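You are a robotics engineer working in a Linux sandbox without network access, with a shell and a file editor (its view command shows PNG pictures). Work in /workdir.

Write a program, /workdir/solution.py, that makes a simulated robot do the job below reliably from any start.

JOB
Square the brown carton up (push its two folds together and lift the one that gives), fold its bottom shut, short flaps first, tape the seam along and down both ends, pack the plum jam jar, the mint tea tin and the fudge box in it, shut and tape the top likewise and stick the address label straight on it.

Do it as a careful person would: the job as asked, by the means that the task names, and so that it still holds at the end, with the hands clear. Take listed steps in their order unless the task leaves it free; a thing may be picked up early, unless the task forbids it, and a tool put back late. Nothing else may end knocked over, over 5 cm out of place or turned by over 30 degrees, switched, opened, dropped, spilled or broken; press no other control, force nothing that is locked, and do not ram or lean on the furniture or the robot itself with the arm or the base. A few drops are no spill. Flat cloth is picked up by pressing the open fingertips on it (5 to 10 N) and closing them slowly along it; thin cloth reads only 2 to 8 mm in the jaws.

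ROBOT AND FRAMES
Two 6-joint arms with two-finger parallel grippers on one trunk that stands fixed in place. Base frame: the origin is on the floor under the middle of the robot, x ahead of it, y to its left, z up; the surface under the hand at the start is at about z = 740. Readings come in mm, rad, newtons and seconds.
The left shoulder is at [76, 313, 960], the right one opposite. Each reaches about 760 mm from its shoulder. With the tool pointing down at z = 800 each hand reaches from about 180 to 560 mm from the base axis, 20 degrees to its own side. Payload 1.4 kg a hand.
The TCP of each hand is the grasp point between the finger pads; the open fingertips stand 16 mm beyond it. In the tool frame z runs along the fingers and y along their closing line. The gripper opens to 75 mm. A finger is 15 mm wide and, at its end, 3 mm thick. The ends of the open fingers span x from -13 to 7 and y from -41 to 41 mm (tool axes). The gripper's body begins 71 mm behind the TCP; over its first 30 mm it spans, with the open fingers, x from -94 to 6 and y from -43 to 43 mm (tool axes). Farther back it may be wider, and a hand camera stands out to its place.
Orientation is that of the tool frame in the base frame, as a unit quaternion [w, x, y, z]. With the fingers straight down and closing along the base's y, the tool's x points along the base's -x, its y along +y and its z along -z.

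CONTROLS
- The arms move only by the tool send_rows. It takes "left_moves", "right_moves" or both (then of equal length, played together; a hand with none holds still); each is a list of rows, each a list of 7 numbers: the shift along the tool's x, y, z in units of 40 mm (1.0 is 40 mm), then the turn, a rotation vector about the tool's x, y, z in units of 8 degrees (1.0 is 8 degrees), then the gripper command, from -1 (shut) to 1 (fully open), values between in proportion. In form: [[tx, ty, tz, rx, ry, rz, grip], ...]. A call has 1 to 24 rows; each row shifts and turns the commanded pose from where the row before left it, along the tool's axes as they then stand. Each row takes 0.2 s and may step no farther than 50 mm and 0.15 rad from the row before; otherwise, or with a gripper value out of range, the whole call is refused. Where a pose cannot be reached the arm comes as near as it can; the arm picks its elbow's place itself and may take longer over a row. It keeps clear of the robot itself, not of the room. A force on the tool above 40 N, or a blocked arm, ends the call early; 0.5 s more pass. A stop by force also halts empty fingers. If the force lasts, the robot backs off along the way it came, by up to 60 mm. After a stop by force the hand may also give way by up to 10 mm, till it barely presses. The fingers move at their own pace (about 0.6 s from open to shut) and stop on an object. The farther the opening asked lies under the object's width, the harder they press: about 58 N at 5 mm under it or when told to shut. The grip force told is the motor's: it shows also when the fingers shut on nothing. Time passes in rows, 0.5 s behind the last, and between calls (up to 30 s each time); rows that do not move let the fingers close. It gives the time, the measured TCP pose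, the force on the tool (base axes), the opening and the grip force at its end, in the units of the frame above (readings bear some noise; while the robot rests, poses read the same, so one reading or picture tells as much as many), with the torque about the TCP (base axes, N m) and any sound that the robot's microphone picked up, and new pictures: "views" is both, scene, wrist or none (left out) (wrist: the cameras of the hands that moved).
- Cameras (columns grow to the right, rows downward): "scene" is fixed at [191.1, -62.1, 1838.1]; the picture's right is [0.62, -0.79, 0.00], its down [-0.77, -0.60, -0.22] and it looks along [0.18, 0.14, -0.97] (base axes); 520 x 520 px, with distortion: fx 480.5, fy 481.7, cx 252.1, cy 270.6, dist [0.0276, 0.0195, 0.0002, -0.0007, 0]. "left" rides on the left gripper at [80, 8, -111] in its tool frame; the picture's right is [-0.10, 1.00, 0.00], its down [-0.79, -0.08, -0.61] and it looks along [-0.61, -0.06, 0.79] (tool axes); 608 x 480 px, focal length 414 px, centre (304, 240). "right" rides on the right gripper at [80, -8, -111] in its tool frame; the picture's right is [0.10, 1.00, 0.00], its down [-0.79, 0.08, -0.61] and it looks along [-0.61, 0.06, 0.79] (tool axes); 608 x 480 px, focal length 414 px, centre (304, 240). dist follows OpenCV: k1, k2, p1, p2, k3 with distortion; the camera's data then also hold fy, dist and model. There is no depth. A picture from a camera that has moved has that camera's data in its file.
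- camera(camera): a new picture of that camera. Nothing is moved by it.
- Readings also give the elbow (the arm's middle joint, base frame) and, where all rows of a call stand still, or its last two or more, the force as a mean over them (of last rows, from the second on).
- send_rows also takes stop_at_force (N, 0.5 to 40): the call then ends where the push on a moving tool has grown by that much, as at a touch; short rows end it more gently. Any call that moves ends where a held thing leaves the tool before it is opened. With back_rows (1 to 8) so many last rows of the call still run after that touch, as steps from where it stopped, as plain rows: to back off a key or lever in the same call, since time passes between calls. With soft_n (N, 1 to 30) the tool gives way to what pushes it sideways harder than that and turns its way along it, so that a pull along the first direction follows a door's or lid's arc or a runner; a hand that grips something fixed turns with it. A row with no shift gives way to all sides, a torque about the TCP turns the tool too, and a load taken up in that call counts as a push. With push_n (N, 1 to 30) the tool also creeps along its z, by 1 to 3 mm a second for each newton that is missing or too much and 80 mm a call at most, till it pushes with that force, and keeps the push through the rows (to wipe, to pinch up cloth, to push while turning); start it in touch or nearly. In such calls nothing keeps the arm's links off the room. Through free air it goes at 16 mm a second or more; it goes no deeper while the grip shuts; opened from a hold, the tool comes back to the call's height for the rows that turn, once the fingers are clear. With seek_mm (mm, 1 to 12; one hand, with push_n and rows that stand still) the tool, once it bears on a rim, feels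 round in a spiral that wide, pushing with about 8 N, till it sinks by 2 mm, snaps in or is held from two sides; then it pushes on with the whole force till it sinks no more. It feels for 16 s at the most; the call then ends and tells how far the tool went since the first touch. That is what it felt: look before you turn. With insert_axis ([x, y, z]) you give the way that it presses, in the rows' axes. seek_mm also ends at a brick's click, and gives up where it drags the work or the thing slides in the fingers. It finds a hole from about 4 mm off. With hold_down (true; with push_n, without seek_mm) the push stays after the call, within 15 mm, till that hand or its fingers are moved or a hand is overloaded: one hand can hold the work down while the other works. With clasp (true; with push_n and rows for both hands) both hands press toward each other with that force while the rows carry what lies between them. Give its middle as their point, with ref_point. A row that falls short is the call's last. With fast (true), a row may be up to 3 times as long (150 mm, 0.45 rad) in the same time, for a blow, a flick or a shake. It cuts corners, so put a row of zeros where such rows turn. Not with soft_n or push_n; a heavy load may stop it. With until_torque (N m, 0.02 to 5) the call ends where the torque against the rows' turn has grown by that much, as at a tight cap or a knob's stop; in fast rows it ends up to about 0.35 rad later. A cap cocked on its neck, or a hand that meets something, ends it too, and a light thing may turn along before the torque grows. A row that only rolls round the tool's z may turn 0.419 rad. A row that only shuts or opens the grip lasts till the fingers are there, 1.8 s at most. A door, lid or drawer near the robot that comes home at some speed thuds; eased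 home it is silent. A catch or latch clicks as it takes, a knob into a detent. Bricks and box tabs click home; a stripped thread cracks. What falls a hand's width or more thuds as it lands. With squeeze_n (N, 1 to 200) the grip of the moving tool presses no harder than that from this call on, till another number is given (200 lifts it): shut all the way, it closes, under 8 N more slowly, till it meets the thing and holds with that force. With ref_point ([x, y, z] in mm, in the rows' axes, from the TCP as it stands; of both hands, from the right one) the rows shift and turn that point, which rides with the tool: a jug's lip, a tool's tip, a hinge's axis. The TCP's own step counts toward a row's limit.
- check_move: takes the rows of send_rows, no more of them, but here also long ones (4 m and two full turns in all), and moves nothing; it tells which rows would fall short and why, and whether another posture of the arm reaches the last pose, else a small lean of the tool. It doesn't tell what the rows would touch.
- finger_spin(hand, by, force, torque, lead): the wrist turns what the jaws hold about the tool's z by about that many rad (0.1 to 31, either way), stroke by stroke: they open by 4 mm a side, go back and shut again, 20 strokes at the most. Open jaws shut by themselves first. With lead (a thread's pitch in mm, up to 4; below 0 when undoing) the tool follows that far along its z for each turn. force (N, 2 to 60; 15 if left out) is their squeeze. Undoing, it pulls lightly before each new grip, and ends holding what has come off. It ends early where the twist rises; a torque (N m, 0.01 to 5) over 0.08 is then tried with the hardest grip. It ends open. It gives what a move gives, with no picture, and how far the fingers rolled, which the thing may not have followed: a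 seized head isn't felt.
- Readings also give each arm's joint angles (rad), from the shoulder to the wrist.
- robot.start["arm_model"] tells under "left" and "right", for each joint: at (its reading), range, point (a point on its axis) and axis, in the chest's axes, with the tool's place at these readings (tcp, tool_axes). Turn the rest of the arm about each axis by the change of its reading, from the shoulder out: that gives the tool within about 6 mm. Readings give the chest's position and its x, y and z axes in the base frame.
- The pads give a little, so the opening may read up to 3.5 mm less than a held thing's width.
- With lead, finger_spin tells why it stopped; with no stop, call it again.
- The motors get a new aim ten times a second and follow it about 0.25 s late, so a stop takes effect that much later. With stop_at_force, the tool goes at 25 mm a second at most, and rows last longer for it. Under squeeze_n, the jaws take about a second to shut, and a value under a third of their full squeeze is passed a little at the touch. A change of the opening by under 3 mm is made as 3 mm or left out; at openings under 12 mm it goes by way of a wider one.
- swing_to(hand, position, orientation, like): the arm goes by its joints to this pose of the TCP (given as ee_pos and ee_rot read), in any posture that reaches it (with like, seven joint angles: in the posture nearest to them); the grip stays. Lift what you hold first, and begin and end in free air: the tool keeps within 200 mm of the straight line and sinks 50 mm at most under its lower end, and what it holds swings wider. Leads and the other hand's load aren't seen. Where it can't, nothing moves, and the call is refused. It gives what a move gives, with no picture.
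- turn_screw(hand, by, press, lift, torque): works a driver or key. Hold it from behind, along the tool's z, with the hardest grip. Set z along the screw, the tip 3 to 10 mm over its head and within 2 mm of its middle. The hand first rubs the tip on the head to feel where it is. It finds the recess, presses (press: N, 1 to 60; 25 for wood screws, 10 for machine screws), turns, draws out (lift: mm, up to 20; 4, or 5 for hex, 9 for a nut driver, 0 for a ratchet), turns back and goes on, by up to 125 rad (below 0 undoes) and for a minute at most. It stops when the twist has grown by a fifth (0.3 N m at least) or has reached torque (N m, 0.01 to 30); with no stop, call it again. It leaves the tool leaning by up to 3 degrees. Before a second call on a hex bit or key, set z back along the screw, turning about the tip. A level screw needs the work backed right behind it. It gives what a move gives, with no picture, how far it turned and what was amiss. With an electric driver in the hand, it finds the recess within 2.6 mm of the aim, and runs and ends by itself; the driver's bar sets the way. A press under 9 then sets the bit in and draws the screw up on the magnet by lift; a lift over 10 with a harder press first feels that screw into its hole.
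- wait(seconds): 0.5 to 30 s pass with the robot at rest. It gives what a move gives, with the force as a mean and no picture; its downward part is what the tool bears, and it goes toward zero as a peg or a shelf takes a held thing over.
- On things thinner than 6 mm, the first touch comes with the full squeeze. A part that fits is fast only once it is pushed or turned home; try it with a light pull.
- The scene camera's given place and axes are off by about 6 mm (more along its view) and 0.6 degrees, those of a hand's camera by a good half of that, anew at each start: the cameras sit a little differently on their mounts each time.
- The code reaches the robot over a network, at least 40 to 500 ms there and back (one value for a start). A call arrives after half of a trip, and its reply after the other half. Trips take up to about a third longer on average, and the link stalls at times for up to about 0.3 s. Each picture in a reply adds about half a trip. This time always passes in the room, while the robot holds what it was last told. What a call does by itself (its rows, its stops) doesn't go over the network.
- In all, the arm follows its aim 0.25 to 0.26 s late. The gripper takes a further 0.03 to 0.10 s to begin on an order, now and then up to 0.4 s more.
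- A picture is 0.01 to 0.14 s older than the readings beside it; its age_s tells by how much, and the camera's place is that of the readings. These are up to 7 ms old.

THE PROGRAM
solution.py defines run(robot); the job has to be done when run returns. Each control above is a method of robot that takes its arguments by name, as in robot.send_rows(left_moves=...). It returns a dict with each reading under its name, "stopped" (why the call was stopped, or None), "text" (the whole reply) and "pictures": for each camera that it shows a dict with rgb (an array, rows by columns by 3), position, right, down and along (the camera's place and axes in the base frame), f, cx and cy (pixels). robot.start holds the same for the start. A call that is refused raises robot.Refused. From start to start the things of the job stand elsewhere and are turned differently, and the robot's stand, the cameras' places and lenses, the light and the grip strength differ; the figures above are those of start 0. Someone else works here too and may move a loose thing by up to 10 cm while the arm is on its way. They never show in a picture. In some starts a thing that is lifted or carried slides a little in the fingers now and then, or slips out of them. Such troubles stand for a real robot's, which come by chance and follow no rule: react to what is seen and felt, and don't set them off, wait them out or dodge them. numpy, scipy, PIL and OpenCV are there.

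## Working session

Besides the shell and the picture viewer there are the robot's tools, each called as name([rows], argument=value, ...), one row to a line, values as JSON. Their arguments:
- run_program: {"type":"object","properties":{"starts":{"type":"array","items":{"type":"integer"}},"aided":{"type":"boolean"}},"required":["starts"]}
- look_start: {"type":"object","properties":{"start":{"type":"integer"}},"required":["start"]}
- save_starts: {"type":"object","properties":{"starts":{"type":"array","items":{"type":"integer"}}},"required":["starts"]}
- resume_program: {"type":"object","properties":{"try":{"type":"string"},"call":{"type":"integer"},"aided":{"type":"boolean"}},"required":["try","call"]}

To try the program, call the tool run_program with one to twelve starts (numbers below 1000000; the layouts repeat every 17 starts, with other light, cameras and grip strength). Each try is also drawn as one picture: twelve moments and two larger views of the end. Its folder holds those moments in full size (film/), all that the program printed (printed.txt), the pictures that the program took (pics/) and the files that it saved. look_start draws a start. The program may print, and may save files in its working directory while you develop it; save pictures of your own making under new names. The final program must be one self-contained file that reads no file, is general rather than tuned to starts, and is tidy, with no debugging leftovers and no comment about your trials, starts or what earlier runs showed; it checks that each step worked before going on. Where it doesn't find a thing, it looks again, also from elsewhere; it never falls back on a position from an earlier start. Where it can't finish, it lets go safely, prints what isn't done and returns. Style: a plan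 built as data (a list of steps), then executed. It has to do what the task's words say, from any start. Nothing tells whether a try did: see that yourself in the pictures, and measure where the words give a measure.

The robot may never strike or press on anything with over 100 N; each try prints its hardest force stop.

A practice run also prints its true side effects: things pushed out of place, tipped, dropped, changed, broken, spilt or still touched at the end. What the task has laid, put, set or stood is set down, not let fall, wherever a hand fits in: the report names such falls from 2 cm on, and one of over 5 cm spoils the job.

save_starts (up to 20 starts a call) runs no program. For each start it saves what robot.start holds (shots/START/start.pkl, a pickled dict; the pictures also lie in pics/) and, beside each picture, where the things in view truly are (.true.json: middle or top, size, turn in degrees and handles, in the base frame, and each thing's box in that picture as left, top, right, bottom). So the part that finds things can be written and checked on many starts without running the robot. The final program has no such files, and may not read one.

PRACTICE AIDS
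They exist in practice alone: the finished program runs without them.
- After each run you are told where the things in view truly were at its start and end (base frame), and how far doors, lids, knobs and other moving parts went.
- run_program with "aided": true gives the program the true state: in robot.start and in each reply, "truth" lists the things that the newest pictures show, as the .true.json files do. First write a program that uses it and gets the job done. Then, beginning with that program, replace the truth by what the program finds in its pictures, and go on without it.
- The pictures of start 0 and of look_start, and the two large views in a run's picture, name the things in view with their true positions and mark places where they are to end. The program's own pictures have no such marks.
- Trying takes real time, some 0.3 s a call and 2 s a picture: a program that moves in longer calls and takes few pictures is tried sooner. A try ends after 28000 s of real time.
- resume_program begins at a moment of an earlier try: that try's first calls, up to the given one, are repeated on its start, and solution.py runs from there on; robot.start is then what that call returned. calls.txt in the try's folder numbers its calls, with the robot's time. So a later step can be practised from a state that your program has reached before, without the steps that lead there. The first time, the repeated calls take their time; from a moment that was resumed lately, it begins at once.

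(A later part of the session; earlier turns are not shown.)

```bash
cd /workdir && cat exp/aid.py | head -90; tools/b exp/all.py
```

```text
# ---- truth stand-ins and data collection
DRY_=lambda: globals().get('DRY')
def all_truth(job):
    t={x['name']:x for x in job.robot.start.get('truth',[])}
    for e in job.robot.log:
        for x in e['r'].get('truth',[]): t[x['name']]=x
    return t
def recent_truth(job,n):
    return {x['name']:x for e in job.robot.log[-n:] for x in e['r'].get('truth',[])}
def true_carton(t,old=None):
    W=['front','right','back','left']; fl=np.zeros(8) if old is None else old[1].copy(); sh=2.0 if old is None else old[0]; A=[];B=[]
    for n,e in t.items():
        w=n.split()[2:]
        if not n.startswith('brown carton') or 'now' not in e: continue
        if w[1]=='wall': sh=180-e['now'] if w[0]=='back' else e['now']
        else: fl[W.index(w[0])+4*(w[1]=='top')]=e['now']
    S=Carton(np.eye(4),sh,fl).shapes()
    for n,e in t.items():
        w=n.split()[2:]
        if not n.startswith('brown carton') or w==['inside']: continue
        k=0 if not w else W.index(w[0])+{'wall':0,'bottom':4,'top':8}[w[1]]
        A.append(S[k].T[:3,3]); B.append(e['centre'])
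        if 'axis' in e and k>3: A.append(Carton(np.eye(4),sh,fl).frames()[k,:3,3]); B.append(e['pivot'])
    A,B=np.array(A),np.array(B,float); R=Rotation.align_vectors(B-B.mean(0),A-A.mean(0))[0].as_matrix()
    return pose(B.mean(0)-R@A.mean(0),R),sh,fl
def carton_of(job,t):
    T,sh,fl=true_carton(t,getattr(job,'_tc',None)); job._tc=(sh,fl)
    V=[Carton(T,sh,fl),Carton(T@turned(rx(180)),180-sh,fl[[6,5,4,7,2,1,0,3]])]
    V+=[Carton(c.T@turned(rz(180)),c.shear,c.flaps[[2,3,0,1,6,7,4,5]]) for c in V]
    return min(V,key=lambda c:gap(c.T,job.carton.T)[1])
def cstr(c): return ' '.join(f"at {c.T[:3,3].round()} x{(c.T[:3,0]*100).round()} z{(c.T[:3,2]*100).round()} sh{c.shear:.0f} fl{c.flaps.astype(int)}".replace('.','').split())
def peek(job,cams=('scene',),say=True):
    t={}
    for c in cams: t.update(truth(job,c))
    c=carton_of(job,t)
    if say: print('  ',job.robot.n,cstr(c))
    return c
def keep(job,kind,**d):
    os.makedirs('data',exist_ok=True)
    with open(f'data/{job.robot.n:04d}_{kind}.pkl','wb') as f: _P(f).dump(dict(d,step=getattr(job,'_what',''),things=job.things,places=dict(job.places),poses={h:a.pose for h,a in job.arms.items()}))
def true_places(t):
    P={n:vec(*t[n]['centre'][:2],t[n]['yaw']) for n in (FUDGE,JAR,TIN) if n in t}
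    if 'gift tray' in t: P['tray']=vec(*t['gift tray']['centre'][:2],t['gift tray']['yaw'])
    if 'address label' in t: e=t['address label']; P['feeder']=vec(*apply(flat(*e['centre'][:2],e['yaw']+90),-57*X)[:2],e['yaw']+90)
    if 'blue tape gun' in t: e=t['blue tape gun']; P['gun']=vec(*e['handles'][0][:2],e['yaw'])
    return P
def miss(job,name):
    p=true_places(all_truth(job)).get(name)
    if p is None or name not in job.places: return ''
    e=job.places[name]-p; e[2]=wrap(e[2],180)*(name not in(JAR,TIN)); return e
def _logged(f):
    def g(job,*a,**k):
        r=f(job,*a,**k); name=[x for x in a if isinstance(x,str) and x in KINDS][0]
        if f.__name__=='locate' and len(a[1])<5: keep(job,'locate',views=a[1],name=name,truth=all_truth(job),ok=r,centre=a[2])
        e=miss(job,name)
        if not r or len(e) and abs(e).max()>4: print('    ',job.robot.n,f.__name__,name,r,job.places.get(name),'err',e)
        return r
    return g
locate,see_near=_logged(locate),_logged(see_near)
_look=Body.look
def look(job,camera):
    v=_look(job,camera); job.robot.views=job.robot.__dict__.get('views',[])[-4:]+[v]; return v
Body.look=look
_see_carton,_see_gun,_see_goods,_shows=see_carton,see_gun_in_hand,see_goods_in_hand,tape_shows
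def see_carton(job):
    if job.seen is job.carton and job.seen_at==job.moves: return
    e,n0,before=job.carton,job.robot.n,job.seen
    try: _see_carton(job)
    except Failed: keep(job,'lost',views=job.robot.views,expected=e,seen=before,truth=recent_truth(job,job.robot.n-n0)); raise
    t=recent_truth(job,job.robot.n-n0); c=job.carton; o=''; true=None
    try:
        true=carton_of(job,t); d=(c.T[:3,3]-true.T[:3,3]); o=' | err %.0f %.0f° sh%.0f fl%s'%(norm(d),gap(c.T,true.T)[1],c.shear-true.shear,(c.flaps-true.flaps)[:4].astype(int))
        if norm(d)<3.5 and gap(c.T,true.T)[1]<2 and abs(c.shear-true.shear)<4 and abs(c.flaps-true.flaps)[:4].max()<6: o=''
    except Exception: pass
    keep(job,'carton',views=job.views,expected=e,seen=before,found=c,true=true,truth=t,holds=job.arms['right'].holds)
    print('    ',job.robot.n,' '.join(f"{c.T[:3,3].round()} y{wrap(bearing(c.T[:,1])-90,180):.0f} sh{c.shear:.0f} {c.flaps[:4].astype(int)}{o}".replace('.','').split()))
    for n,g in job.goods.items():
        if g.packed and n in t and n in job._what: print('      ',n,apply(inv(c.T),t[n]['centre']),'tilt',t[n].get('tilt'))
def tape_shows(job):
    r=_shows(job)
    if not r: print('     tape does not show')
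    return r
def see_gun_in_hand(job):
    T=job.arms['right'].pose; n0=job.robot.n; _see_gun(job); G=T@job.gun_in_hand; t=recent_truth(job,job.robot.n-n0).get('blue tape gun')
    keep(job,'gunheld',views=job.robot.views[-3:],G=G,T=T,truth=t,carton=job.carton)
    if t:
        h,c=apply(inv(G),t['handles'][0][:3]),apply(inv(G),t['centre'])-(93.5,16,0); print('     gun',apply(inv(GUN_AS_TAKEN)@job.gun_in_hand,ROLLER)-ROLLER,'err',c+(c-h)*1.4)
def see_goods_in_hand(job,hand,goods):
    T=job.arms[hand].pose; n0=job.robot.n; F0=T@inv(goods.grasp); _see_goods(job,hand,goods); F=T@inv(goods.grasp); t=recent_truth(job,job.robot.n-n0).get(goods.name)
```

View /workdir/runs/111_start402/film.png

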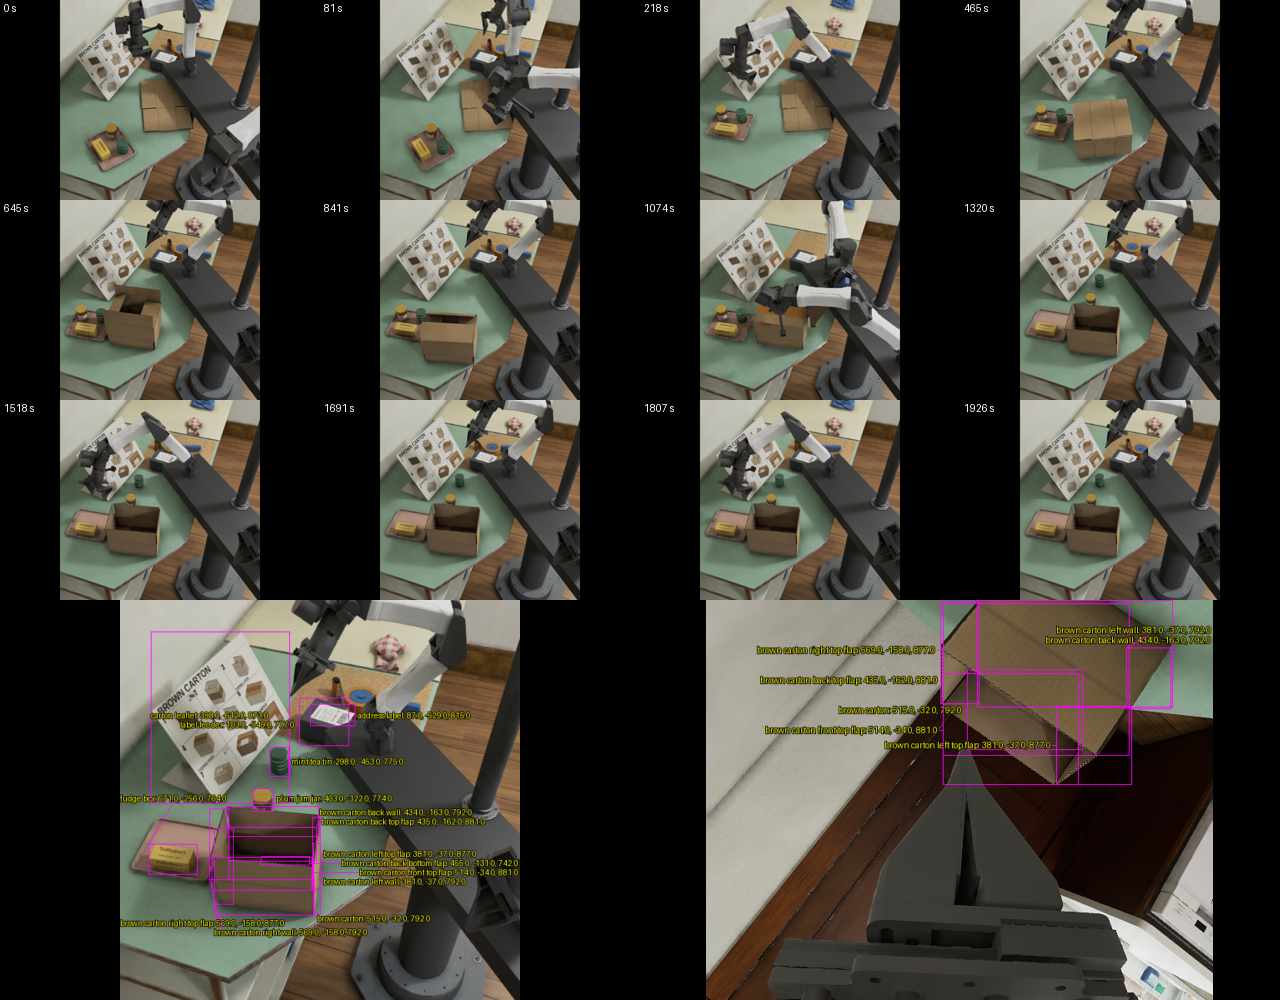

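run_program(starts=[400,402,405,406], aided=true)

```text
start 400: the program ran to its end; ended at 1939 s after 738 calls; force stops 0; side effects: none; picture: runs/112_start400/film.png
truly, at the start (base frame, mm): brown carton middle [355.0, 100.0, 742.0], turned -90.0 degrees; plum jam jar middle [471.0, 364.0, 778.0], turned 102.0 degrees; brown carton inside top [310.0, 100.0, 818.0], turned -90.0 degrees; mint tea tin middle [450.0, 467.0, 779.0], turned 102.0 degrees; fudge box middle [543.0, 435.0, 764.0], turned 104.0 degrees; address label middle [424.0, -255.0, 815.0], turned -90.0 degrees; brown carton back bottom flap middle [266.0, -50.0, 751.0], turned to 0.0 degrees (shut 90.0, open 0.0); brown carton back wall middle [355.0, -50.0, 751.0], turned to 178.0 degrees (shut 90.0, open 0.0); brown carton front bottom flap middle [266.0, 100.0, 742.0], turned to 0.0 degrees (shut 90.0, open 0.0); brown carton left bottom flap middle [270.0, 135.0, 748.0], turned to 0.0 degrees (shut 90.0, open 0.0); brown carton left wall middle [355.0, 135.0, 748.0], turned to 2.0 degrees (shut 90.0, open 0.0); brown carton back top flap middle [444.0, -50.0, 751.0], turned to 0.0 degrees (shut 90.0, open 0.0); brown carton front top flap middle [444.0, 100.0, 742.0], turned to 0.0 degrees (shut 90.0, open 0.0); brown carton left top flap middle [440.0, 135.0, 748.0], turned to 0.0 degrees (shut 90.0, open 0.0); gift tray middle [499.0, 426.0, 746.0], turned 102.0 degrees; label feeder middle [450.0, -255.0, 777.0], turned -90.0 degrees
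truly, at the end (base frame, mm): brown carton middle [482.0, 139.0, 792.0], turned -13.0 degrees; address label middle [465.0, 34.0, 845.0], turned -103.0 degrees; brown carton left top flap middle [394.0, 81.0, 839.0], turned to 89.9 degrees (shut 90.0, open 0.0); brown carton back top flap middle [458.0, 27.0, 843.0], turned to 90.2 degrees (shut 90.0, open 0.0); brown carton front top flap middle [474.0, 102.0, 843.0], turned to 90.3 degrees (shut 90.0, open 0.0); brown carton left wall middle [357.0, 89.0, 792.0], turned to 89.4 degrees (shut 90.0, open 0.0); brown carton back wall middle [449.0, -11.0, 792.0], turned to 90.6 degrees (shut 90.0, open 0.0); brown carton right top flap middle [537.0, 48.0, 839.0], turned to 89.9 degrees (shut 90.0, open 0.0); label feeder middle [450.0, -255.0, 777.0], turned -90.0 degrees; brown carton right wall middle [575.0, 39.0, 792.0], turned to 89.4 degrees (shut 90.0, open 0.0); gift tray middle [499.0, 426.0, 746.0], turned 102.0 degrees; blue tape gun middle [393.0, -409.0, 769.0], turned -1.0 degrees; carton leaflet middle [733.0, -93.0, 873.0], turned -91.0 degrees
truly, parts that move: brown carton back bottom flap turns from 90 (shut) to 0 (open) degrees: 0 at the start, -11 to 90.3 on the way, 90 at the end; brown carton back wall turns from 90 (shut) to 0 (open) degrees: 178 at the start, 45 to 178 on the way, 90.6 at the end; brown carton front bottom flap turns from 90 (shut) to 0 (open) degrees: 0 at the start, -0.1 to 90.3 on the way, 90 at the end; brown carton left bottom flap turns from 90 (shut) to 0 (open) degrees: 0 at the start, 0 to 106.1 on the way, 89.7 at the end; brown carton left wall turns from 90 (shut) to 0 (open) degrees: 2 at the start, 2 to 135 on the way, 89.4 at the end; brown carton back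 top flap turns from 90 (shut) to 0 (open) degrees: 0 at the start, -1.7 to 90.3 on the way, 90.2 at the end; brown carton front top flap turns from 90 (shut) to 0 (open) degrees: 0 at the start, -1.8 to 90.3 on the way, 90.3 at the end; brown carton left top flap turns from 90 (shut) to 0 (open) degrees: 0 at the start, 0 to 161.7 on the way, 89.9 at the end

start 402: the program ran to its end; ended at 2192 s after 869 calls; force stops 0; side effects: none; picture: runs/112_start402/film.png
truly, at the start (base frame, mm): brown carton middle [261.0, -185.0, 742.0], turned -111.0 degrees; plum jam jar middle [564.0, -176.0, 778.0], turned 98.0 degrees; brown carton inside top [219.0, -169.0, 818.0], turned -111.0 degrees; mint tea tin middle [550.0, -72.0, 779.0], turned 98.0 degrees; fudge box middle [641.0, -111.0, 764.0], turned 100.0 degrees; address label middle [87.0, -529.0, 815.0], turned -142.0 degrees; brown carton back top flap middle [289.0, -357.0, 751.0], turned to 0.0 degrees (shut 90.0, open 0.0); brown carton back wall middle [207.0, -325.0, 751.0], turned to 178.0 degrees (shut 90.0, open 0.0); carton leaflet middle [398.0, -612.0, 873.0], turned -143.0 degrees; brown carton back bottom flap middle [124.0, -292.0, 751.0], turned to 0.0 degrees (shut 90.0, open 0.0); brown carton front top flap middle [344.0, -217.0, 742.0], turned to 0.0 degrees (shut 90.0, open 0.0); label feeder middle [103.0, -549.0, 777.0], turned -142.0 degrees; brown carton left top flap middle [353.0, -183.0, 748.0], turned to 0.0 degrees (shut 90.0, open 0.0); brown carton left wall middle [274.0, -152.0, 748.0], turned to 2.0 degrees (shut 90.0, open 0.0); brown carton front bottom flap middle [178.0, -153.0, 742.0], turned to 0.0 degrees (shut 90.0, open 0.0); brown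 carton left bottom flap middle [194.0, -121.0, 748.0], turned to 0.0 degrees (shut 90.0, open 0.0)
truly, at the end (base frame, mm): brown carton middle [269.0, -128.0, 792.0], turned 113.0 degrees; address label middle [328.0, -97.0, 845.0], turned -67.0 degrees; brown carton front top flap middle [305.0, -113.0, 843.0], turned to 90.2 degrees (shut 90.0, open 0.0); brown carton left top flap middle [368.0, -164.0, 839.0], turned to 89.9 degrees (shut 90.0, open 0.0); brown carton back top flap middle [374.0, -80.0, 843.0], turned to 90.2 degrees (shut 90.0, open 0.0); brown carton right top flap middle [311.0, -29.0, 839.0], turned to 89.9 degrees (shut 90.0, open 0.0); brown carton left wall middle [384.0, -199.0, 792.0], turned to 88.8 degrees (shut 90.0, open 0.0); brown carton right wall middle [295.0, 6.0, 792.0], turned to 88.8 degrees (shut 90.0, open 0.0); brown carton back wall middle [409.0, -65.0, 792.0], turned to 91.2 degrees (shut 90.0, open 0.0); gift tray middle [604.0, -132.0, 746.0], turned 96.0 degrees
truly, parts that move: brown carton back top flap turns from 90 (shut) to 0 (open) degrees: 0 at the start, 0 to 90.3 on the way, 90.2 at the end; brown carton back wall turns from 90 (shut) to 0 (open) degrees: 178 at the start, 45 to 178 on the way, 91.2 at the end; brown carton back bottom flap turns from 90 (shut) to 0 (open) degrees: 0 at the start, -9.6 to 90.3 on the way, 90.1 at the end; brown carton front top flap turns from 90 (shut) to 0 (open) degrees: 0 at the start, -1.8 to 90.3 on the way, 90.2 at the end; brown carton left top flap turns from 90 (shut) to 0 (open) degrees: 0 at the start, 0 to 105.5 on the way, 89.9 at the end; brown carton left wall turns from 90 (shut) to 0 (open) degrees: 2 at the start, 2 to 135 on the way, 88.8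 at the end; brown carton front bottom flap turns from 90 (shut) to 0 (open) degrees: 0 at the start, -5.4 to 90.3 on the way, 90 at the end; brown carton left bottom flap turns from 90 (shut) to 0 (open) degrees: 0 at the start, -0.6 to 166.1 on the way, 89.7 at the end

start 405: the program ran to its end; ended at 1667 s after 758 calls; force stops 0; side effects: none; picture: runs/112_start405/film.png
truly, at the start (base frame, mm): brown carton middle [319.0, 164.0, 742.0], turned -99.0 degrees; plum jam jar middle [442.0, 366.0, 778.0], turned 87.0 degrees; brown carton inside top [275.0, 171.0, 818.0], turned -99.0 degrees; mint tea tin middle [449.0, 470.0, 779.0], turned 87.0 degrees; fudge box middle [531.0, 415.0, 764.0], turned 89.0 degrees; address label middle [461.0, -262.0, 815.0], turned -76.0 degrees; brown carton back wall middle [295.0, 16.0, 751.0], turned to 178.0 degrees (shut 90.0, open 0.0); brown carton back bottom flap middle [207.0, 30.0, 751.0], turned to 0.0 degrees (shut 90.0, open 0.0); brown carton back top flap middle [383.0, 2.0, 751.0], turned to 0.0 degrees (shut 90.0, open 0.0); brown carton front bottom flap middle [231.0, 178.0, 742.0], turned to 0.0 degrees (shut 90.0, open 0.0); brown carton left wall middle [324.0, 199.0, 748.0], turned to 2.0 degrees (shut 90.0, open 0.0); brown carton left bottom flap middle [240.0, 212.0, 748.0], turned to 0.0 degrees (shut 90.0, open 0.0); brown carton front top flap middle [406.0, 150.0, 742.0], turned to 0.0 degrees (shut 90.0, open 0.0); brown carton left top flap middle [408.0, 185.0, 748.0], turned to 0.0 degrees (shut 90.0, open 0.0); gift tray middle [486.0, 418.0, 746.0], turned 87.0 degrees; label feeder middle [486.0, -255.0, 777.0], turned -76.0 degrees
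truly, at the end (base frame, mm): brown carton middle [464.0, 92.0, 792.0], turned -19.0 degrees; address label middle [431.0, -7.0, 845.0], turned -109.0 degrees; brown carton left top flap middle [369.0, 42.0, 839.0], turned to 90.0 degrees (shut 90.0, open 0.0); brown carton back top flap middle [426.0, -18.0, 843.0], turned to 90.3 degrees (shut 90.0, open 0.0); brown carton front top flap middle [452.0, 56.0, 843.0], turned to 90.3 degrees (shut 90.0, open 0.0); brown carton left wall middle [333.0, 55.0, 792.0], turned to 90.2 degrees (shut 90.0, open 0.0); brown carton back wall middle [414.0, -54.0, 792.0], turned to 89.8 degrees (shut 90.0, open 0.0); brown carton right top flap middle [509.0, -4.0, 839.0], turned to 90.0 degrees (shut 90.0, open 0.0); label feeder middle [486.0, -255.0, 777.0], turned -76.0 degrees; brown carton right wall middle [545.0, -17.0, 792.0], turned to 90.2 degrees (shut 90.0, open 0.0); gift tray middle [486.0, 418.0, 746.0], turned 87.0 degrees; blue tape gun middle [369.0, -457.0, 769.0], turned -12.0 degrees; carton leaflet middle [710.0, -7.0, 873.0], turned -84.0 degrees
truly, parts that move: brown carton back wall turns from 90 (shut) to 0 (open) degrees: 178 at the start, 45 to 178 on the way, 89.8 at the end; brown carton back bottom flap turns from 90 (shut) to 0 (open) degrees: 0 at the start, -10.3 to 90.3 on the way, 90 at the end; brown carton back top flap turns from 90 (shut) to 0 (open) degrees: 0 at the start, -3.9 to 90.3 on the way, 90.3 at the end; brown carton front bottom flap turns from 90 (shut) to 0 (open) degrees: 0 at the start, -0.2 to 90.3 on the way, 90 at the end; brown carton left wall turns from 90 (shut) to 0 (open) degrees: 2 at the start, 2 to 135 on the way, 90.2 at the end; brown carton left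 bottom flap turns from 90 (shut) to 0 (open) degrees: 0 at the start, 0 to 103.9 on the way, 89.8 at the end; brown carton front top flap turns from 90 (shut) to 0 (open) degrees: 0 at the start, -2.5 to 90.3 on the way, 90.3 at the end; brown carton left top flap turns from 90 (shut) to 0 (open) degrees: 0 at the start, -0.1 to 162.4 on the way, 90 at the end

start 406: the program ran to its end; ended at 1770 s after 806 calls; force stops 0; side effects: none; picture: runs/112_start406/film.png
truly, at the start (base frame, mm): brown carton middle [354.0, 110.0, 742.0], turned -110.0 degrees; plum jam jar middle [383.0, 449.0, 778.0], turned -59.0 degrees; brown carton inside top [312.0, 126.0, 818.0], turned -110.0 degrees; mint tea tin middle [438.0, 359.0, 779.0], turned -59.0 degrees; fudge box middle [339.0, 357.0, 764.0], turned -57.0 degrees; address label middle [405.0, -262.0, 815.0], turned -97.0 degrees; brown carton back wall middle [303.0, -31.0, 751.0], turned to 178.0 degrees (shut 90.0, open 0.0); brown carton back bottom flap middle [219.0, 0.0, 751.0], turned to 0.0 degrees (shut 90.0, open 0.0); brown carton back top flap middle [386.0, -61.0, 751.0], turned to 0.0 degrees (shut 90.0, open 0.0); brown carton front bottom flap middle [270.0, 141.0, 742.0], turned to 0.0 degrees (shut 90.0, open 0.0); brown carton left wall middle [366.0, 143.0, 748.0], turned to 2.0 degrees (shut 90.0, open 0.0); brown carton left bottom flap middle [286.0, 172.0, 748.0], turned to 0.0 degrees (shut 90.0, open 0.0); brown carton front top flap middle [437.0, 80.0, 742.0], turned to 0.0 degrees (shut 90.0, open 0.0); brown carton left top flap middle [446.0, 114.0, 748.0], turned to 0.0 degrees (shut 90.0, open 0.0); gift tray middle [377.0, 381.0, 746.0], turned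 -59.0 degrees; label feeder middle [431.0, -265.0, 777.0], turned -97.0 degrees
truly, at the end (base frame, mm): brown carton middle [465.0, 133.0, 792.0], turned -12.0 degrees; address label middle [446.0, 30.0, 845.0], turned -102.0 degrees; brown carton left top flap middle [378.0, 73.0, 839.0], turned to 89.9 degrees (shut 90.0, open 0.0); brown carton back top flap middle [444.0, 19.0, 843.0], turned to 90.2 degrees (shut 90.0, open 0.0); brown carton front top flap middle [457.0, 95.0, 843.0], turned to 90.2 degrees (shut 90.0, open 0.0); brown carton back wall middle [436.0, -18.0, 792.0], turned to 90.9 degrees (shut 90.0, open 0.0); brown carton left wall middle [341.0, 80.0, 792.0], turned to 89.1 degrees (shut 90.0, open 0.0); brown carton right top flap middle [522.0, 42.0, 839.0], turned to 89.9 degrees (shut 90.0, open 0.0); label feeder middle [430.0, -265.0, 777.0], turned -97.0 degrees; gift tray middle [377.0, 381.0, 746.0], turned -59.0 degrees; brown carton right wall middle [560.0, 35.0, 792.0], turned to 89.1 degrees (shut 90.0, open 0.0); blue tape gun middle [319.0, -421.0, 769.0], turned -10.0 degrees; carton leaflet middle [719.0, 22.0, 873.0], turned -97.0 degrees
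truly, parts that move: brown carton back wall turns from 90 (shut) to 0 (open) degrees: 178 at the start, 45 to 178 on the way, 90.9 at the end; brown carton back bottom flap turns from 90 (shut) to 0 (open) degrees: 0 at the start, -11.1 to 90.3 on the way, 90 at the end; brown carton back top flap turns from 90 (shut) to 0 (open) degrees: 0 at the start, -2.2 to 90.3 on the way, 90.2 at the end; brown carton front bottom flap turns from 90 (shut) to 0 (open) degrees: 0 at the start, -0.1 to 90.3 on the way, 90 at the end; brown carton left wall turns from 90 (shut) to 0 (open) degrees: 2 at the start, 2 to 135 on the way, 89.1 at the end; brown carton left bottom flap turns from 90 (shut) to 0 (open) degrees: 0 at the start, 0 to 108.7 on the way, 89.7 at the end; brown carton front top flap turns from 90 (shut) to 0 (open) degrees: 0 at the start, -3.3 to 90.3 on the way, 90.2 at the end; brown carton left top flap turns from 90 (shut) to 0 (open) degrees: 0 at the start, -0.2 to 161.5 on the way, 89.9 at the end
```

```bash
cd /workdir && tail -n +91 exp/aid.py; cat src/arm.py
```

```text
    keep(job,'goodsheld',views=job.robot.views[-2:],name=goods.name,F=F0,found=F,T=T,truth=t,carton=job.carton); m=goods.size[2]/2*Z
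    if t: print('     held',apply(inv(F0)@F,m)-m,'err',apply(inv(F),t['centre'])-m,'tilt',t.get('tilt'),round(np.degrees(np.arccos(F[2,2]))),'w',job.arms[hand].width)
_feel=Body.feel_down
def feel_down(job,**p):
    r=_feel(job,**p); print('     felt',*[round(apply(T,TOE)[2]-TABLE,1) for T in r.values()]); return r
Body.feel_down=feel_down
_peel=lay_label
def lay_label(job):
    print('     hold',job.label_hold); _peel(job)
_works=works
def works(job,step):
    n=[k for k,p in enumerate(PLAN) if p is step][0]
    if step.look and step.look.__name__=='see_carton': step=step._replace(look=see_carton)
    job._what=step.what; n0=job.robot.n; print(f'-- {n} {step.what}')
    ok=_works(job,step)
    if ok:
        job._next=n+1
        if n==1: keep(job,'survey',points=job.points,truth=all_truth(job))
        if job.robot.n>n0: mark(job,str(n+1))
    return ok
def main(job):
    job.sounds=[]
    try: carry_out(job,PLAN[getattr(job,'_next',0):globals().get('LAST',99)]); print('DONE')
    except Failed as e: print('GAVE UP',e); leave_off(job); print('LEFT OFF',job.left[0].what,e)
JOB=Job

# ---------------------------------------------------------------- moving the arms

FRICTION_LAG = np.radians([0.25, 0.55, 0.54, 0.45, 0.42, 0.32])
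ROWS_PER_CALL = 24
CAMERA_PLACE = vec(80, 0, -111)
SIGHT_ANGLE = 21.0
PARKED = vec(-0.52, -0.6, 2.0, 1.15, 0.87, -1.5)


class Arm:
    """One arm. Its aim and pose are true ones; its command is in terms of the motors' readings."""

    def __init__(self, hand, reply):
        self.hand = hand
        self.offset = np.zeros(6)
        self.mount = np.eye(4)
        self.trim = np.zeros(6)
        self.opening = OPEN
        self.unload()
        self.read(reply)
        self.halt()

    def unload(self):
        self.holds, self.load, self.weight = None, NOTHING, (0.0, np.zeros(3))

    def read(self, reply):
        self.reading = np.array(reply[self.hand + "_joint angles"])[[0, 1, 3, 4, 5, 6]]
        self.width = reply[self.hand + "_grip_width"]

    def halt(self):
        """After a stop the command is about where the arm stands."""
        self.command, self.aim, self.unsure = fk(self.hand, self.reading), self.pose, True
        self.heading = np.zeros(6)

    def recalibrate(self, offset, mount, shift):
        aim, command = ik(self.hand, self.aim) - self.offset, ik(self.hand, self.command)
        self.offset, self.mount, BASE_SHIFT[self.hand] = offset, mount, shift
        self.aim, self.command = fk(self.hand, aim + offset), fk(self.hand, command)

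    @property
    def q(self):
        return self.reading + self.offset

    @property
    def pose(self):
        return fk(self.hand, self.q)

    @property
    def tip(self):
        return apply(self.pose, TIP)

    def balls(self):
        return body(self.hand, self.q, self.width, self.load)

    def effort(self, point=TIP):
        """The force that the arm exerts at a point of the tool, from how far it trails its aim."""
        arms = np.array([torques(self.hand, self.q, f, apply(self.pose, point)) for f in np.eye(3)]).T
        weight = 1 / (STIFFNESS * FRICTION_LAG)
        lag = ik(self.hand, self.aim) - self.q
        return np.linalg.lstsq(arms * weight[:, None], lag * STIFFNESS * weight, rcond=None)[0]

    def weigh(self):
        weight, middle = self.weight
        self.weight = weight + np.clip(self.effort(middle)[2], -weight / 2, weight / 2), middle

    def learn(self, share):
        """In free air, take a share of what the joints fall short into the coming commands."""
        short = ik(self.hand, self.aim) - self.q
        if np.abs(short).max() < 0.06:
            self.trim = np.clip(self.trim + share * short, -0.06, 0.06)

    def rows(self, aims, openings):
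        """The rows that lead through the aims, leaning against the joints' friction."""
        rows, self.trail = [], []
        for T, self.opening in zip(aims, openings):
            q = ik(self.hand, T)
            self.heading = np.clip(self.heading + (q - ik(self.hand, self.aim)) / 0.0015, -1, 1)
            sag = torques(self.hand, q, self.weight[0] * Z, apply(T, self.weight[1])) / STIFFNESS
            order = q - self.offset + self.heading * FRICTION_LAG + self.trim + sag
            command = fk(self.hand, np.clip(order, LOW + 0.01, HIGH - 0.01))
            command = blend(self.command, command, 1 / max(*(gap(self.command, command) / vec(49, 8.5)), 1))
            D = inv(self.command) @ command
            rows.append([*(D[:3, 3] / 40).tolist(), *(rotvec(D[:3, :3]) / 8).tolist(), 2 * self.opening / OPEN - 1])
            self.command, self.aim = command, T
            self.trail.append((command, T))
        return rows

    def fall_short(self, row):
        """A row that is out of reach is the last one played."""
        (self.command, self.aim), self.unsure = self.trail[row - 1], True


class Body:
    """Both arms, the cameras, and what is known to stand in the way."""

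    def __init__(self, robot):
        self.robot = robot
        self.arms = {h: Arm(h, robot.start) for h in HANDS}
        self.things = {"table": [TABLETOP]}
        self.rng = np.random.default_rng(0)
        self.worth, self.moves, self.sounds = 0.0, 0, []
        self.tints, self.scene_error = {}, np.eye(4)

    def call(self, name, **args):
        reply = getattr(self.robot, name)(**args)
        self.moves += name != "camera"
        self.sounds += re.findall(r"\w+", reply.get("heard") or "")
        if "left_joint angles" in reply:
            for arm in self.arms.values():
                arm.read(reply)
        return reply

    def shapes(self, but=()):
        return TRUNK + [s for name, parts in self.things.items() if name not in but for s in parts]

    def move(self, step=25.0, turn=6.0, hold=0, opening=None, ramp=False, squeeze=None, **paths):
        """Lead one hand or both straight through their poses; with ramp the opening changes in step with them."""
        paths = {h: np.reshape(p, (-1, 4, 4)) for h, p in paths.items()}
        aims = {h: [self.arms[h].aim] for h in paths}
        for k in range(len(next(iter(paths.values())))):
            n = int(max(np.max(gap(aims[h][-1], paths[h][k]) / vec(step, turn)) for h in paths) - 1e-3) + 1
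            for h in paths:
                aims[h] += [blend(aims[h][-1], paths[h][k], i / n) for i in range(1, n + 1)]
        openings = {}
        for h in paths:
            shares = np.minimum(np.arange(1, len(aims[h]) + hold) / (len(aims[h]) - 1 if ramp else 1), 1)
            openings[h] = self.arms[h].opening + shares * (0 if opening is None else opening - self.arms[h].opening)
            aims[h] = aims[h][1:] + aims[h][-1:] * hold
            if margin(ik(h, np.array(aims[h]))).min() < -0.1:
                raise Failed(f"the {h} arm cannot reach")
        extra = {"squeeze_n": squeeze} if squeeze else {}
        done = 0
        while done < len(aims[h]):
            rows = {h + "_moves": self.arms[h].rows(aims[h][done:done + ROWS_PER_CALL], openings[h][done:].tolist()) for h in paths}
            reply, played = self.call("send_rows", **rows, **extra), ROWS_PER_CALL
            short = re.search(r"out of reach.*row (\d+)", reply["text"])
            if short and not reply["stopped"]:
                for h in paths:
                    self.arms[h].fall_short(int(short[1]))
                if any(np.max(gap(self.arms[h].aim, aims[h][-1])) > 1 for h in paths):
                    raise Astray("the arm fell short of its way")
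            if reply["stopped"]:
                for h in paths:
                    self.arms[h].halt()
                slipped = re.search(r"row (\d+).*left the tool", reply["stopped"])
                if not slipped:
                    raise Failed(reply["stopped"])
                for arm in (self.arms[h] for h in paths if self.arms[h].holds):
                    what = arm.holds
                    self.lose(arm)
                    raise Failed(f"the {what} slipped out of the fingers")
                played = int(slipped[1])
            done += played

    def grasp(self, hand, narrowest, widest, what, away, squeeze=200):
        """Shut the hand on a thing of a known width; having missed it, open and go away."""
        arm, opening = self.arms[hand], self.arms[hand].opening
        if not (can(self.grip, hand, 0, squeeze) and narrowest < arm.width < widest):
            self.release(hand, opening, away)
            raise Failed(f"the fingers missed the {what}")
        arm.holds = what
        self.things.pop(what, None)

    def holder(self, what):
        return next((hand for hand in HANDS if self.arms[hand].holds == what), None)

    def grip(self, hand, opening, squeeze=200):
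        arm, before = self.arms[hand], np.inf
        self.move(opening=opening, squeeze=squeeze, hold=1, **{hand: arm.aim})
        while squeeze < 200 and arm.width < before - 1:
            before = arm.width
            self.call("wait", seconds=0.5)
        return arm.width

    def release(self, hand, opening, *away):
        """Open the hand and withdraw it. Opening under load shifts the command, so it is set anew afterwards."""
        arm = self.arms[hand]
        arm.unload()
        self.move(hold=1, **{hand: arm.aim})
        self.grip(hand, opening)
        self.move(step=20, **{hand: away})
        self.swing(hand, ik(hand, arm.aim))

    def ease(self, **goals):
        """In free air, go in stages, each of which makes up for what the one before fell short."""
        starts = {h: self.arms[h].aim for h in goals}
        for share in (0.45, 0.75, 1):
            self.move(step=10, hold=1, **{h: blend(starts[h], T, share) for h, T in goals.items()})
            for h in goals:
                self.arms[h].learn(0.7)

    def swing(self, hand, q):
        """Go by the joints, which also makes the command exactly known."""
        arm = self.arms[hand]
        order = np.clip(q - arm.offset, LOW + 0.05, HIGH - 0.05)
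        T = fk(hand, order)
        self.call("swing_to", hand=hand, position=(T[:3, 3] - BASE_SHIFT[hand]).tolist(),
                  like=np.insert(order, 2, 0).tolist(),
                  orientation=np.roll(Rotation.from_matrix(T[:3, :3]).as_quat(), 1).tolist())
        arm.command, arm.aim, arm.unsure = T, fk(hand, order + arm.offset), False

    def room(self, hand, q, opening, but=(), touching=(), holding=(), load=None, other=None, near=(), avoid=()):
        """The clearance of postures from the things, the other arm and the shapes to avoid.

        The fingers may be holding some things, and their tips touching some things and the shapes in near.
        """
        balls = body(hand, q, opening, self.arms[hand].load if load is None else load)
        shapes = [*self.shapes((*but, *touching, *holding)), *avoid]
        arms = [] if "arm" in but else [Balls(bulky(self.arms[OTHER[hand]].balls() if other is None else other))]
        lean = balls[..., N_TIP:, :].copy()
        lean[..., :N_FINGER - N_TIP, 3] -= 9
        return np.min([clearance(balls, shapes), clearance(bulky(balls), arms), self.own_room(hand, q, opening),
                       clearance(lean, [*near, *(s for n in touching for s in self.things[n])]),
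                       clearance(balls[..., N_FINGER:, :], [s for n in holding for s in self.things[n]])], 0)

    def own_room(self, hand, q, opening):
        """The robot keeps off its chest by its own readings, and with a margin."""
        return clearance(body(hand, q - self.arms[hand].offset, opening) - np.r_[BASE_SHIFT[hand], 0], [CHEST], 60) - 10

    def travel(self, hand, T, opening=None, but=()):
        """Go to a pose by a free way, and by another from wherever the arm has strayed to."""
        for _ in range(2):
            with contextlib.suppress(Astray):
                return self.follow(hand, T, opening, but)
        return self.follow(hand, T, opening, but)

    def follow(self, hand, T, opening, but):
        """Go slowly where the way is narrow; the fingers move once they are clear."""
        def room(q):
            return np.min([self.room(hand, q, w, but) for w in {arm.width, arm.width if opening is None else opening}], 0)

        arm = self.arms[hand]
        path = find_path(ik(hand, arm.aim), ik(hand, T), lambda q: room(q) - 18, self.rng)
        q = np.vstack([between(a, b, 0.015)[1:] for a, b in zip(path, path[1:])])
        poses, rooms, kept = fk(hand, q), room(q), [0]
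        for k in range(1, len(q) - 1):
            if np.max(gap(poses[kept[-1]], poses[k + 1]) / vec(6, 1)) > np.clip(rooms[k] / 5, 2.5, 6.5):
                kept.append(k)
        cramped = 0 if opening in (None, arm.opening) else np.argmax(rooms[kept] > 15)
        if cramped:
            self.move(step=42, turn=7, **{hand: poses[kept[1:cramped + 1]]})
        self.move(step=42, turn=7, hold=1, opening=opening, **{hand: [*poses[kept[cramped + 1:]], T]})
        if np.abs(arm.q - ik(hand, T)).max() > 0.15:
            arm.halt()
            raise Astray("the arm has strayed from its way")
        if not arm.unsure:
            arm.learn(0.6)
        elif self.room(hand, arm.q, arm.width) > 15:
            self.swing(hand, ik(hand, T))

    def look(self, camera):
        """A picture of a hand's camera or of the scene's, placed where the camera truly is."""
        view = View(self.call("camera", camera=camera)["pictures"][camera])
        view.tint = self.tints.get(camera)
        if camera in HANDS:
            arm = self.arms[camera]
            view.hand, view.reading = camera, arm.reading
            view.held = inv(shifted(fk(camera, arm.reading), -BASE_SHIFT[camera])) @ view.T
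            view.T = arm.pose @ view.held @ arm.mount
            view.mask_jaws(arm.width)
        else:
            view.T = self.scene_error @ view.T
        view.mask_box(CHEST)
        for hand in set(HANDS) - {camera}:
            view.mask_balls(body(hand, self.arms[hand].q, self.arms[hand].width))
        return view

    def choose(self, hand, paths, opening, cost=0.0, want=15.0, also=(), avoid=(), others=(), push=None, **how):
        """Of the paths (options by poses) the one that the arm does with most to spare, and its worth.

        The worth is 0 less the cost where there is plenty of reach and room, and under -5 where either is lacking.
        For each pose, also may list shapes that only the fingertips are to touch, avoid those that nothing is to,
        and others where the other arm is then.
        The aims that make the hand push with a force have to keep off the robot itself, too.
        """
        q = ik(hand, paths)
        reach = margin(q - self.arms[hand].offset).min(-1)
        hope = np.minimum(reach, 0.3) / 0.3 - 1 - cost - 10 * (reach < 0.09)
        order, best = np.argsort(-hope), (None, -5.01)
        for part in np.array_split(order, len(order) // 250 + 1):
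            worth = hope[part]
            for k in np.argsort(np.arange(q.shape[1])[::-1] % 3, kind="stable"):
                part, worth = part[worth > best[1]], worth[worth > best[1]]
                if len(part):
                    then = {name: values[k] for name, values in dict(near=also, avoid=avoid, other=others).items() if values}
                    room = self.room(hand, q[part, k], opening, **how, **then)
                    worth = np.minimum(worth, hope[part] + 2 * np.minimum(room, want) / want - 2 - 5 * (room < 0))
            if len(part) and push is not None:
                aims = ik(hand, loaded(hand, paths[part], push))
                worth -= 6 * ((self.own_room(hand, aims, opening) < 0) | (margin(aims) < 0)).any(1)
            if len(part):
                best = max(best, (part[worth.argmax()], worth.max()), key=lambda option: option[1])
        return best

    def best(self, hand, paths, *args, **how):
        k, worth = self.choose(hand, paths, *args, **how) if len(paths) else (None, -9)
        if worth < -5:
            raise Failed(f"no room or reach for the {hand} hand")
        self.worth += worth
        return paths[k]

    def best_of(self, plan, options, enough=None):
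        """Of the plans that can be made for the options (or of the first so many), the one with most to spare."""
        before, rated = self.worth, []
        for option in options:
            self.worth = before
            with contextlib.suppress(Failed):
                made = plan(*option)
                rated.append((self.worth, made))
            if len(rated) == enough:
                break
        if not rated:
            raise Failed("no room or reach for the hands")
        self.worth, made = max(rated, key=lambda option: option[0])
        return made

    def best_place(self, places, plan, enough=12):
        return self.best_of(lambda *place: (plan(vec(*place)), vec(*place)), places, enough)[1]

    def feel_down(self, **poses):
        """Set the fingertips down from above their poses; gives the poses at the height where they landed."""
        self.ease(**{h: shifted(T, 8 * Z) for h, T in poses.items()})
        self.move(step=4, hold=1, **{h: [T, loaded(h, shifted(T, -2 * Z), -2.5 * Z, TOE)] for h, T in poses.items()})
        return {h: shifted(T, Z * (apply(self.arms[h].pose, TOE) - apply(T, TOE))) for h, T in poses.items()}

    def look_at(self, hand, target, distance, yaw=None, dip=55.0, roll=0.0, but=()):
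        """A picture of the target from about that far, looking along yaw and down by dip."""
        opening = self.arms[hand].opening if self.arms[hand].holds else OPEN
        if yaw is None:
            yaw = bearing(target - arm_base(hand))
        far, turn, tilt, twist = grid((0.85, 1, 1.2), range(-60, 61, 15), range(-24, 25, 12), range(-60, 61, 30))
        R = down(yaw + turn, 90 - dip - tilt, roll + twist) @ ry(SIGHT_ANGLE)
        sight = down(yaw + turn, 90 - dip - tilt)[:, :, 2]
        eye = target - sight * (distance * far)[:, None]
        poses = pose(eye - R @ CAMERA_PLACE, R)
        line = np.linspace(eye, target, 8, axis=1)[:, :-1]
        hidden = clearance(np.insert(line, 3, 50, -1), [Balls(self.arms[OTHER[hand]].balls())]) < 0
        cost = np.abs(turn) / 90 + np.abs(tilt) / 50 + np.abs(twist) / 100 + 2 * np.abs(far - 1) + 2 * hidden
        T, = self.best(hand, poses[:, None], opening, cost, want=35, but=but)
        self.travel(hand, T, opening, but)
        return self.look(hand)

    def park(self, hand):
        """Take a hand out of the way, to where its camera still sees the work."""
        if np.abs(self.arms[hand].q - PARKED).max() > 0.06 or self.arms[hand].opening:
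            self.travel(hand, fk(hand, PARKED), 0)

    def reach(self, poses, opening):
        """Bring both hands to their poses, first the one whose way is free."""
        openings = opening if isinstance(opening, dict) else dict.fromkeys(poses, opening)
        try:
            for hand, T in poses.items():
                self.travel(hand, T, openings[hand])
        except Blocked:
            self.park(list(poses)[-1])
            for hand, T in poses.items():
                self.travel(hand, T, openings[hand])

    def need_room(self, boxes, spare, weight=1.0):
        points = np.vstack([apply(b.T, LATTICE * b.half) for b in boxes])
        room = clearance(np.c_[points, np.zeros(len(points))], self.shapes(("table", "carton")))
        if room < spare:
            raise Failed("no room for the carton")
        self.worth += weight * (min(room, 40) / 40 - 1)

    def on_table(self, points):
        """How far inside the table's edge the points lie."""
        return np.array([cv2.pointPolygonTest(self.table, (p[0], p[1]), True) for p in points])

    def need_table(self, *points):
        if self.on_table(points).min() < 12:
            raise Failed("too near the table's edge")
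```

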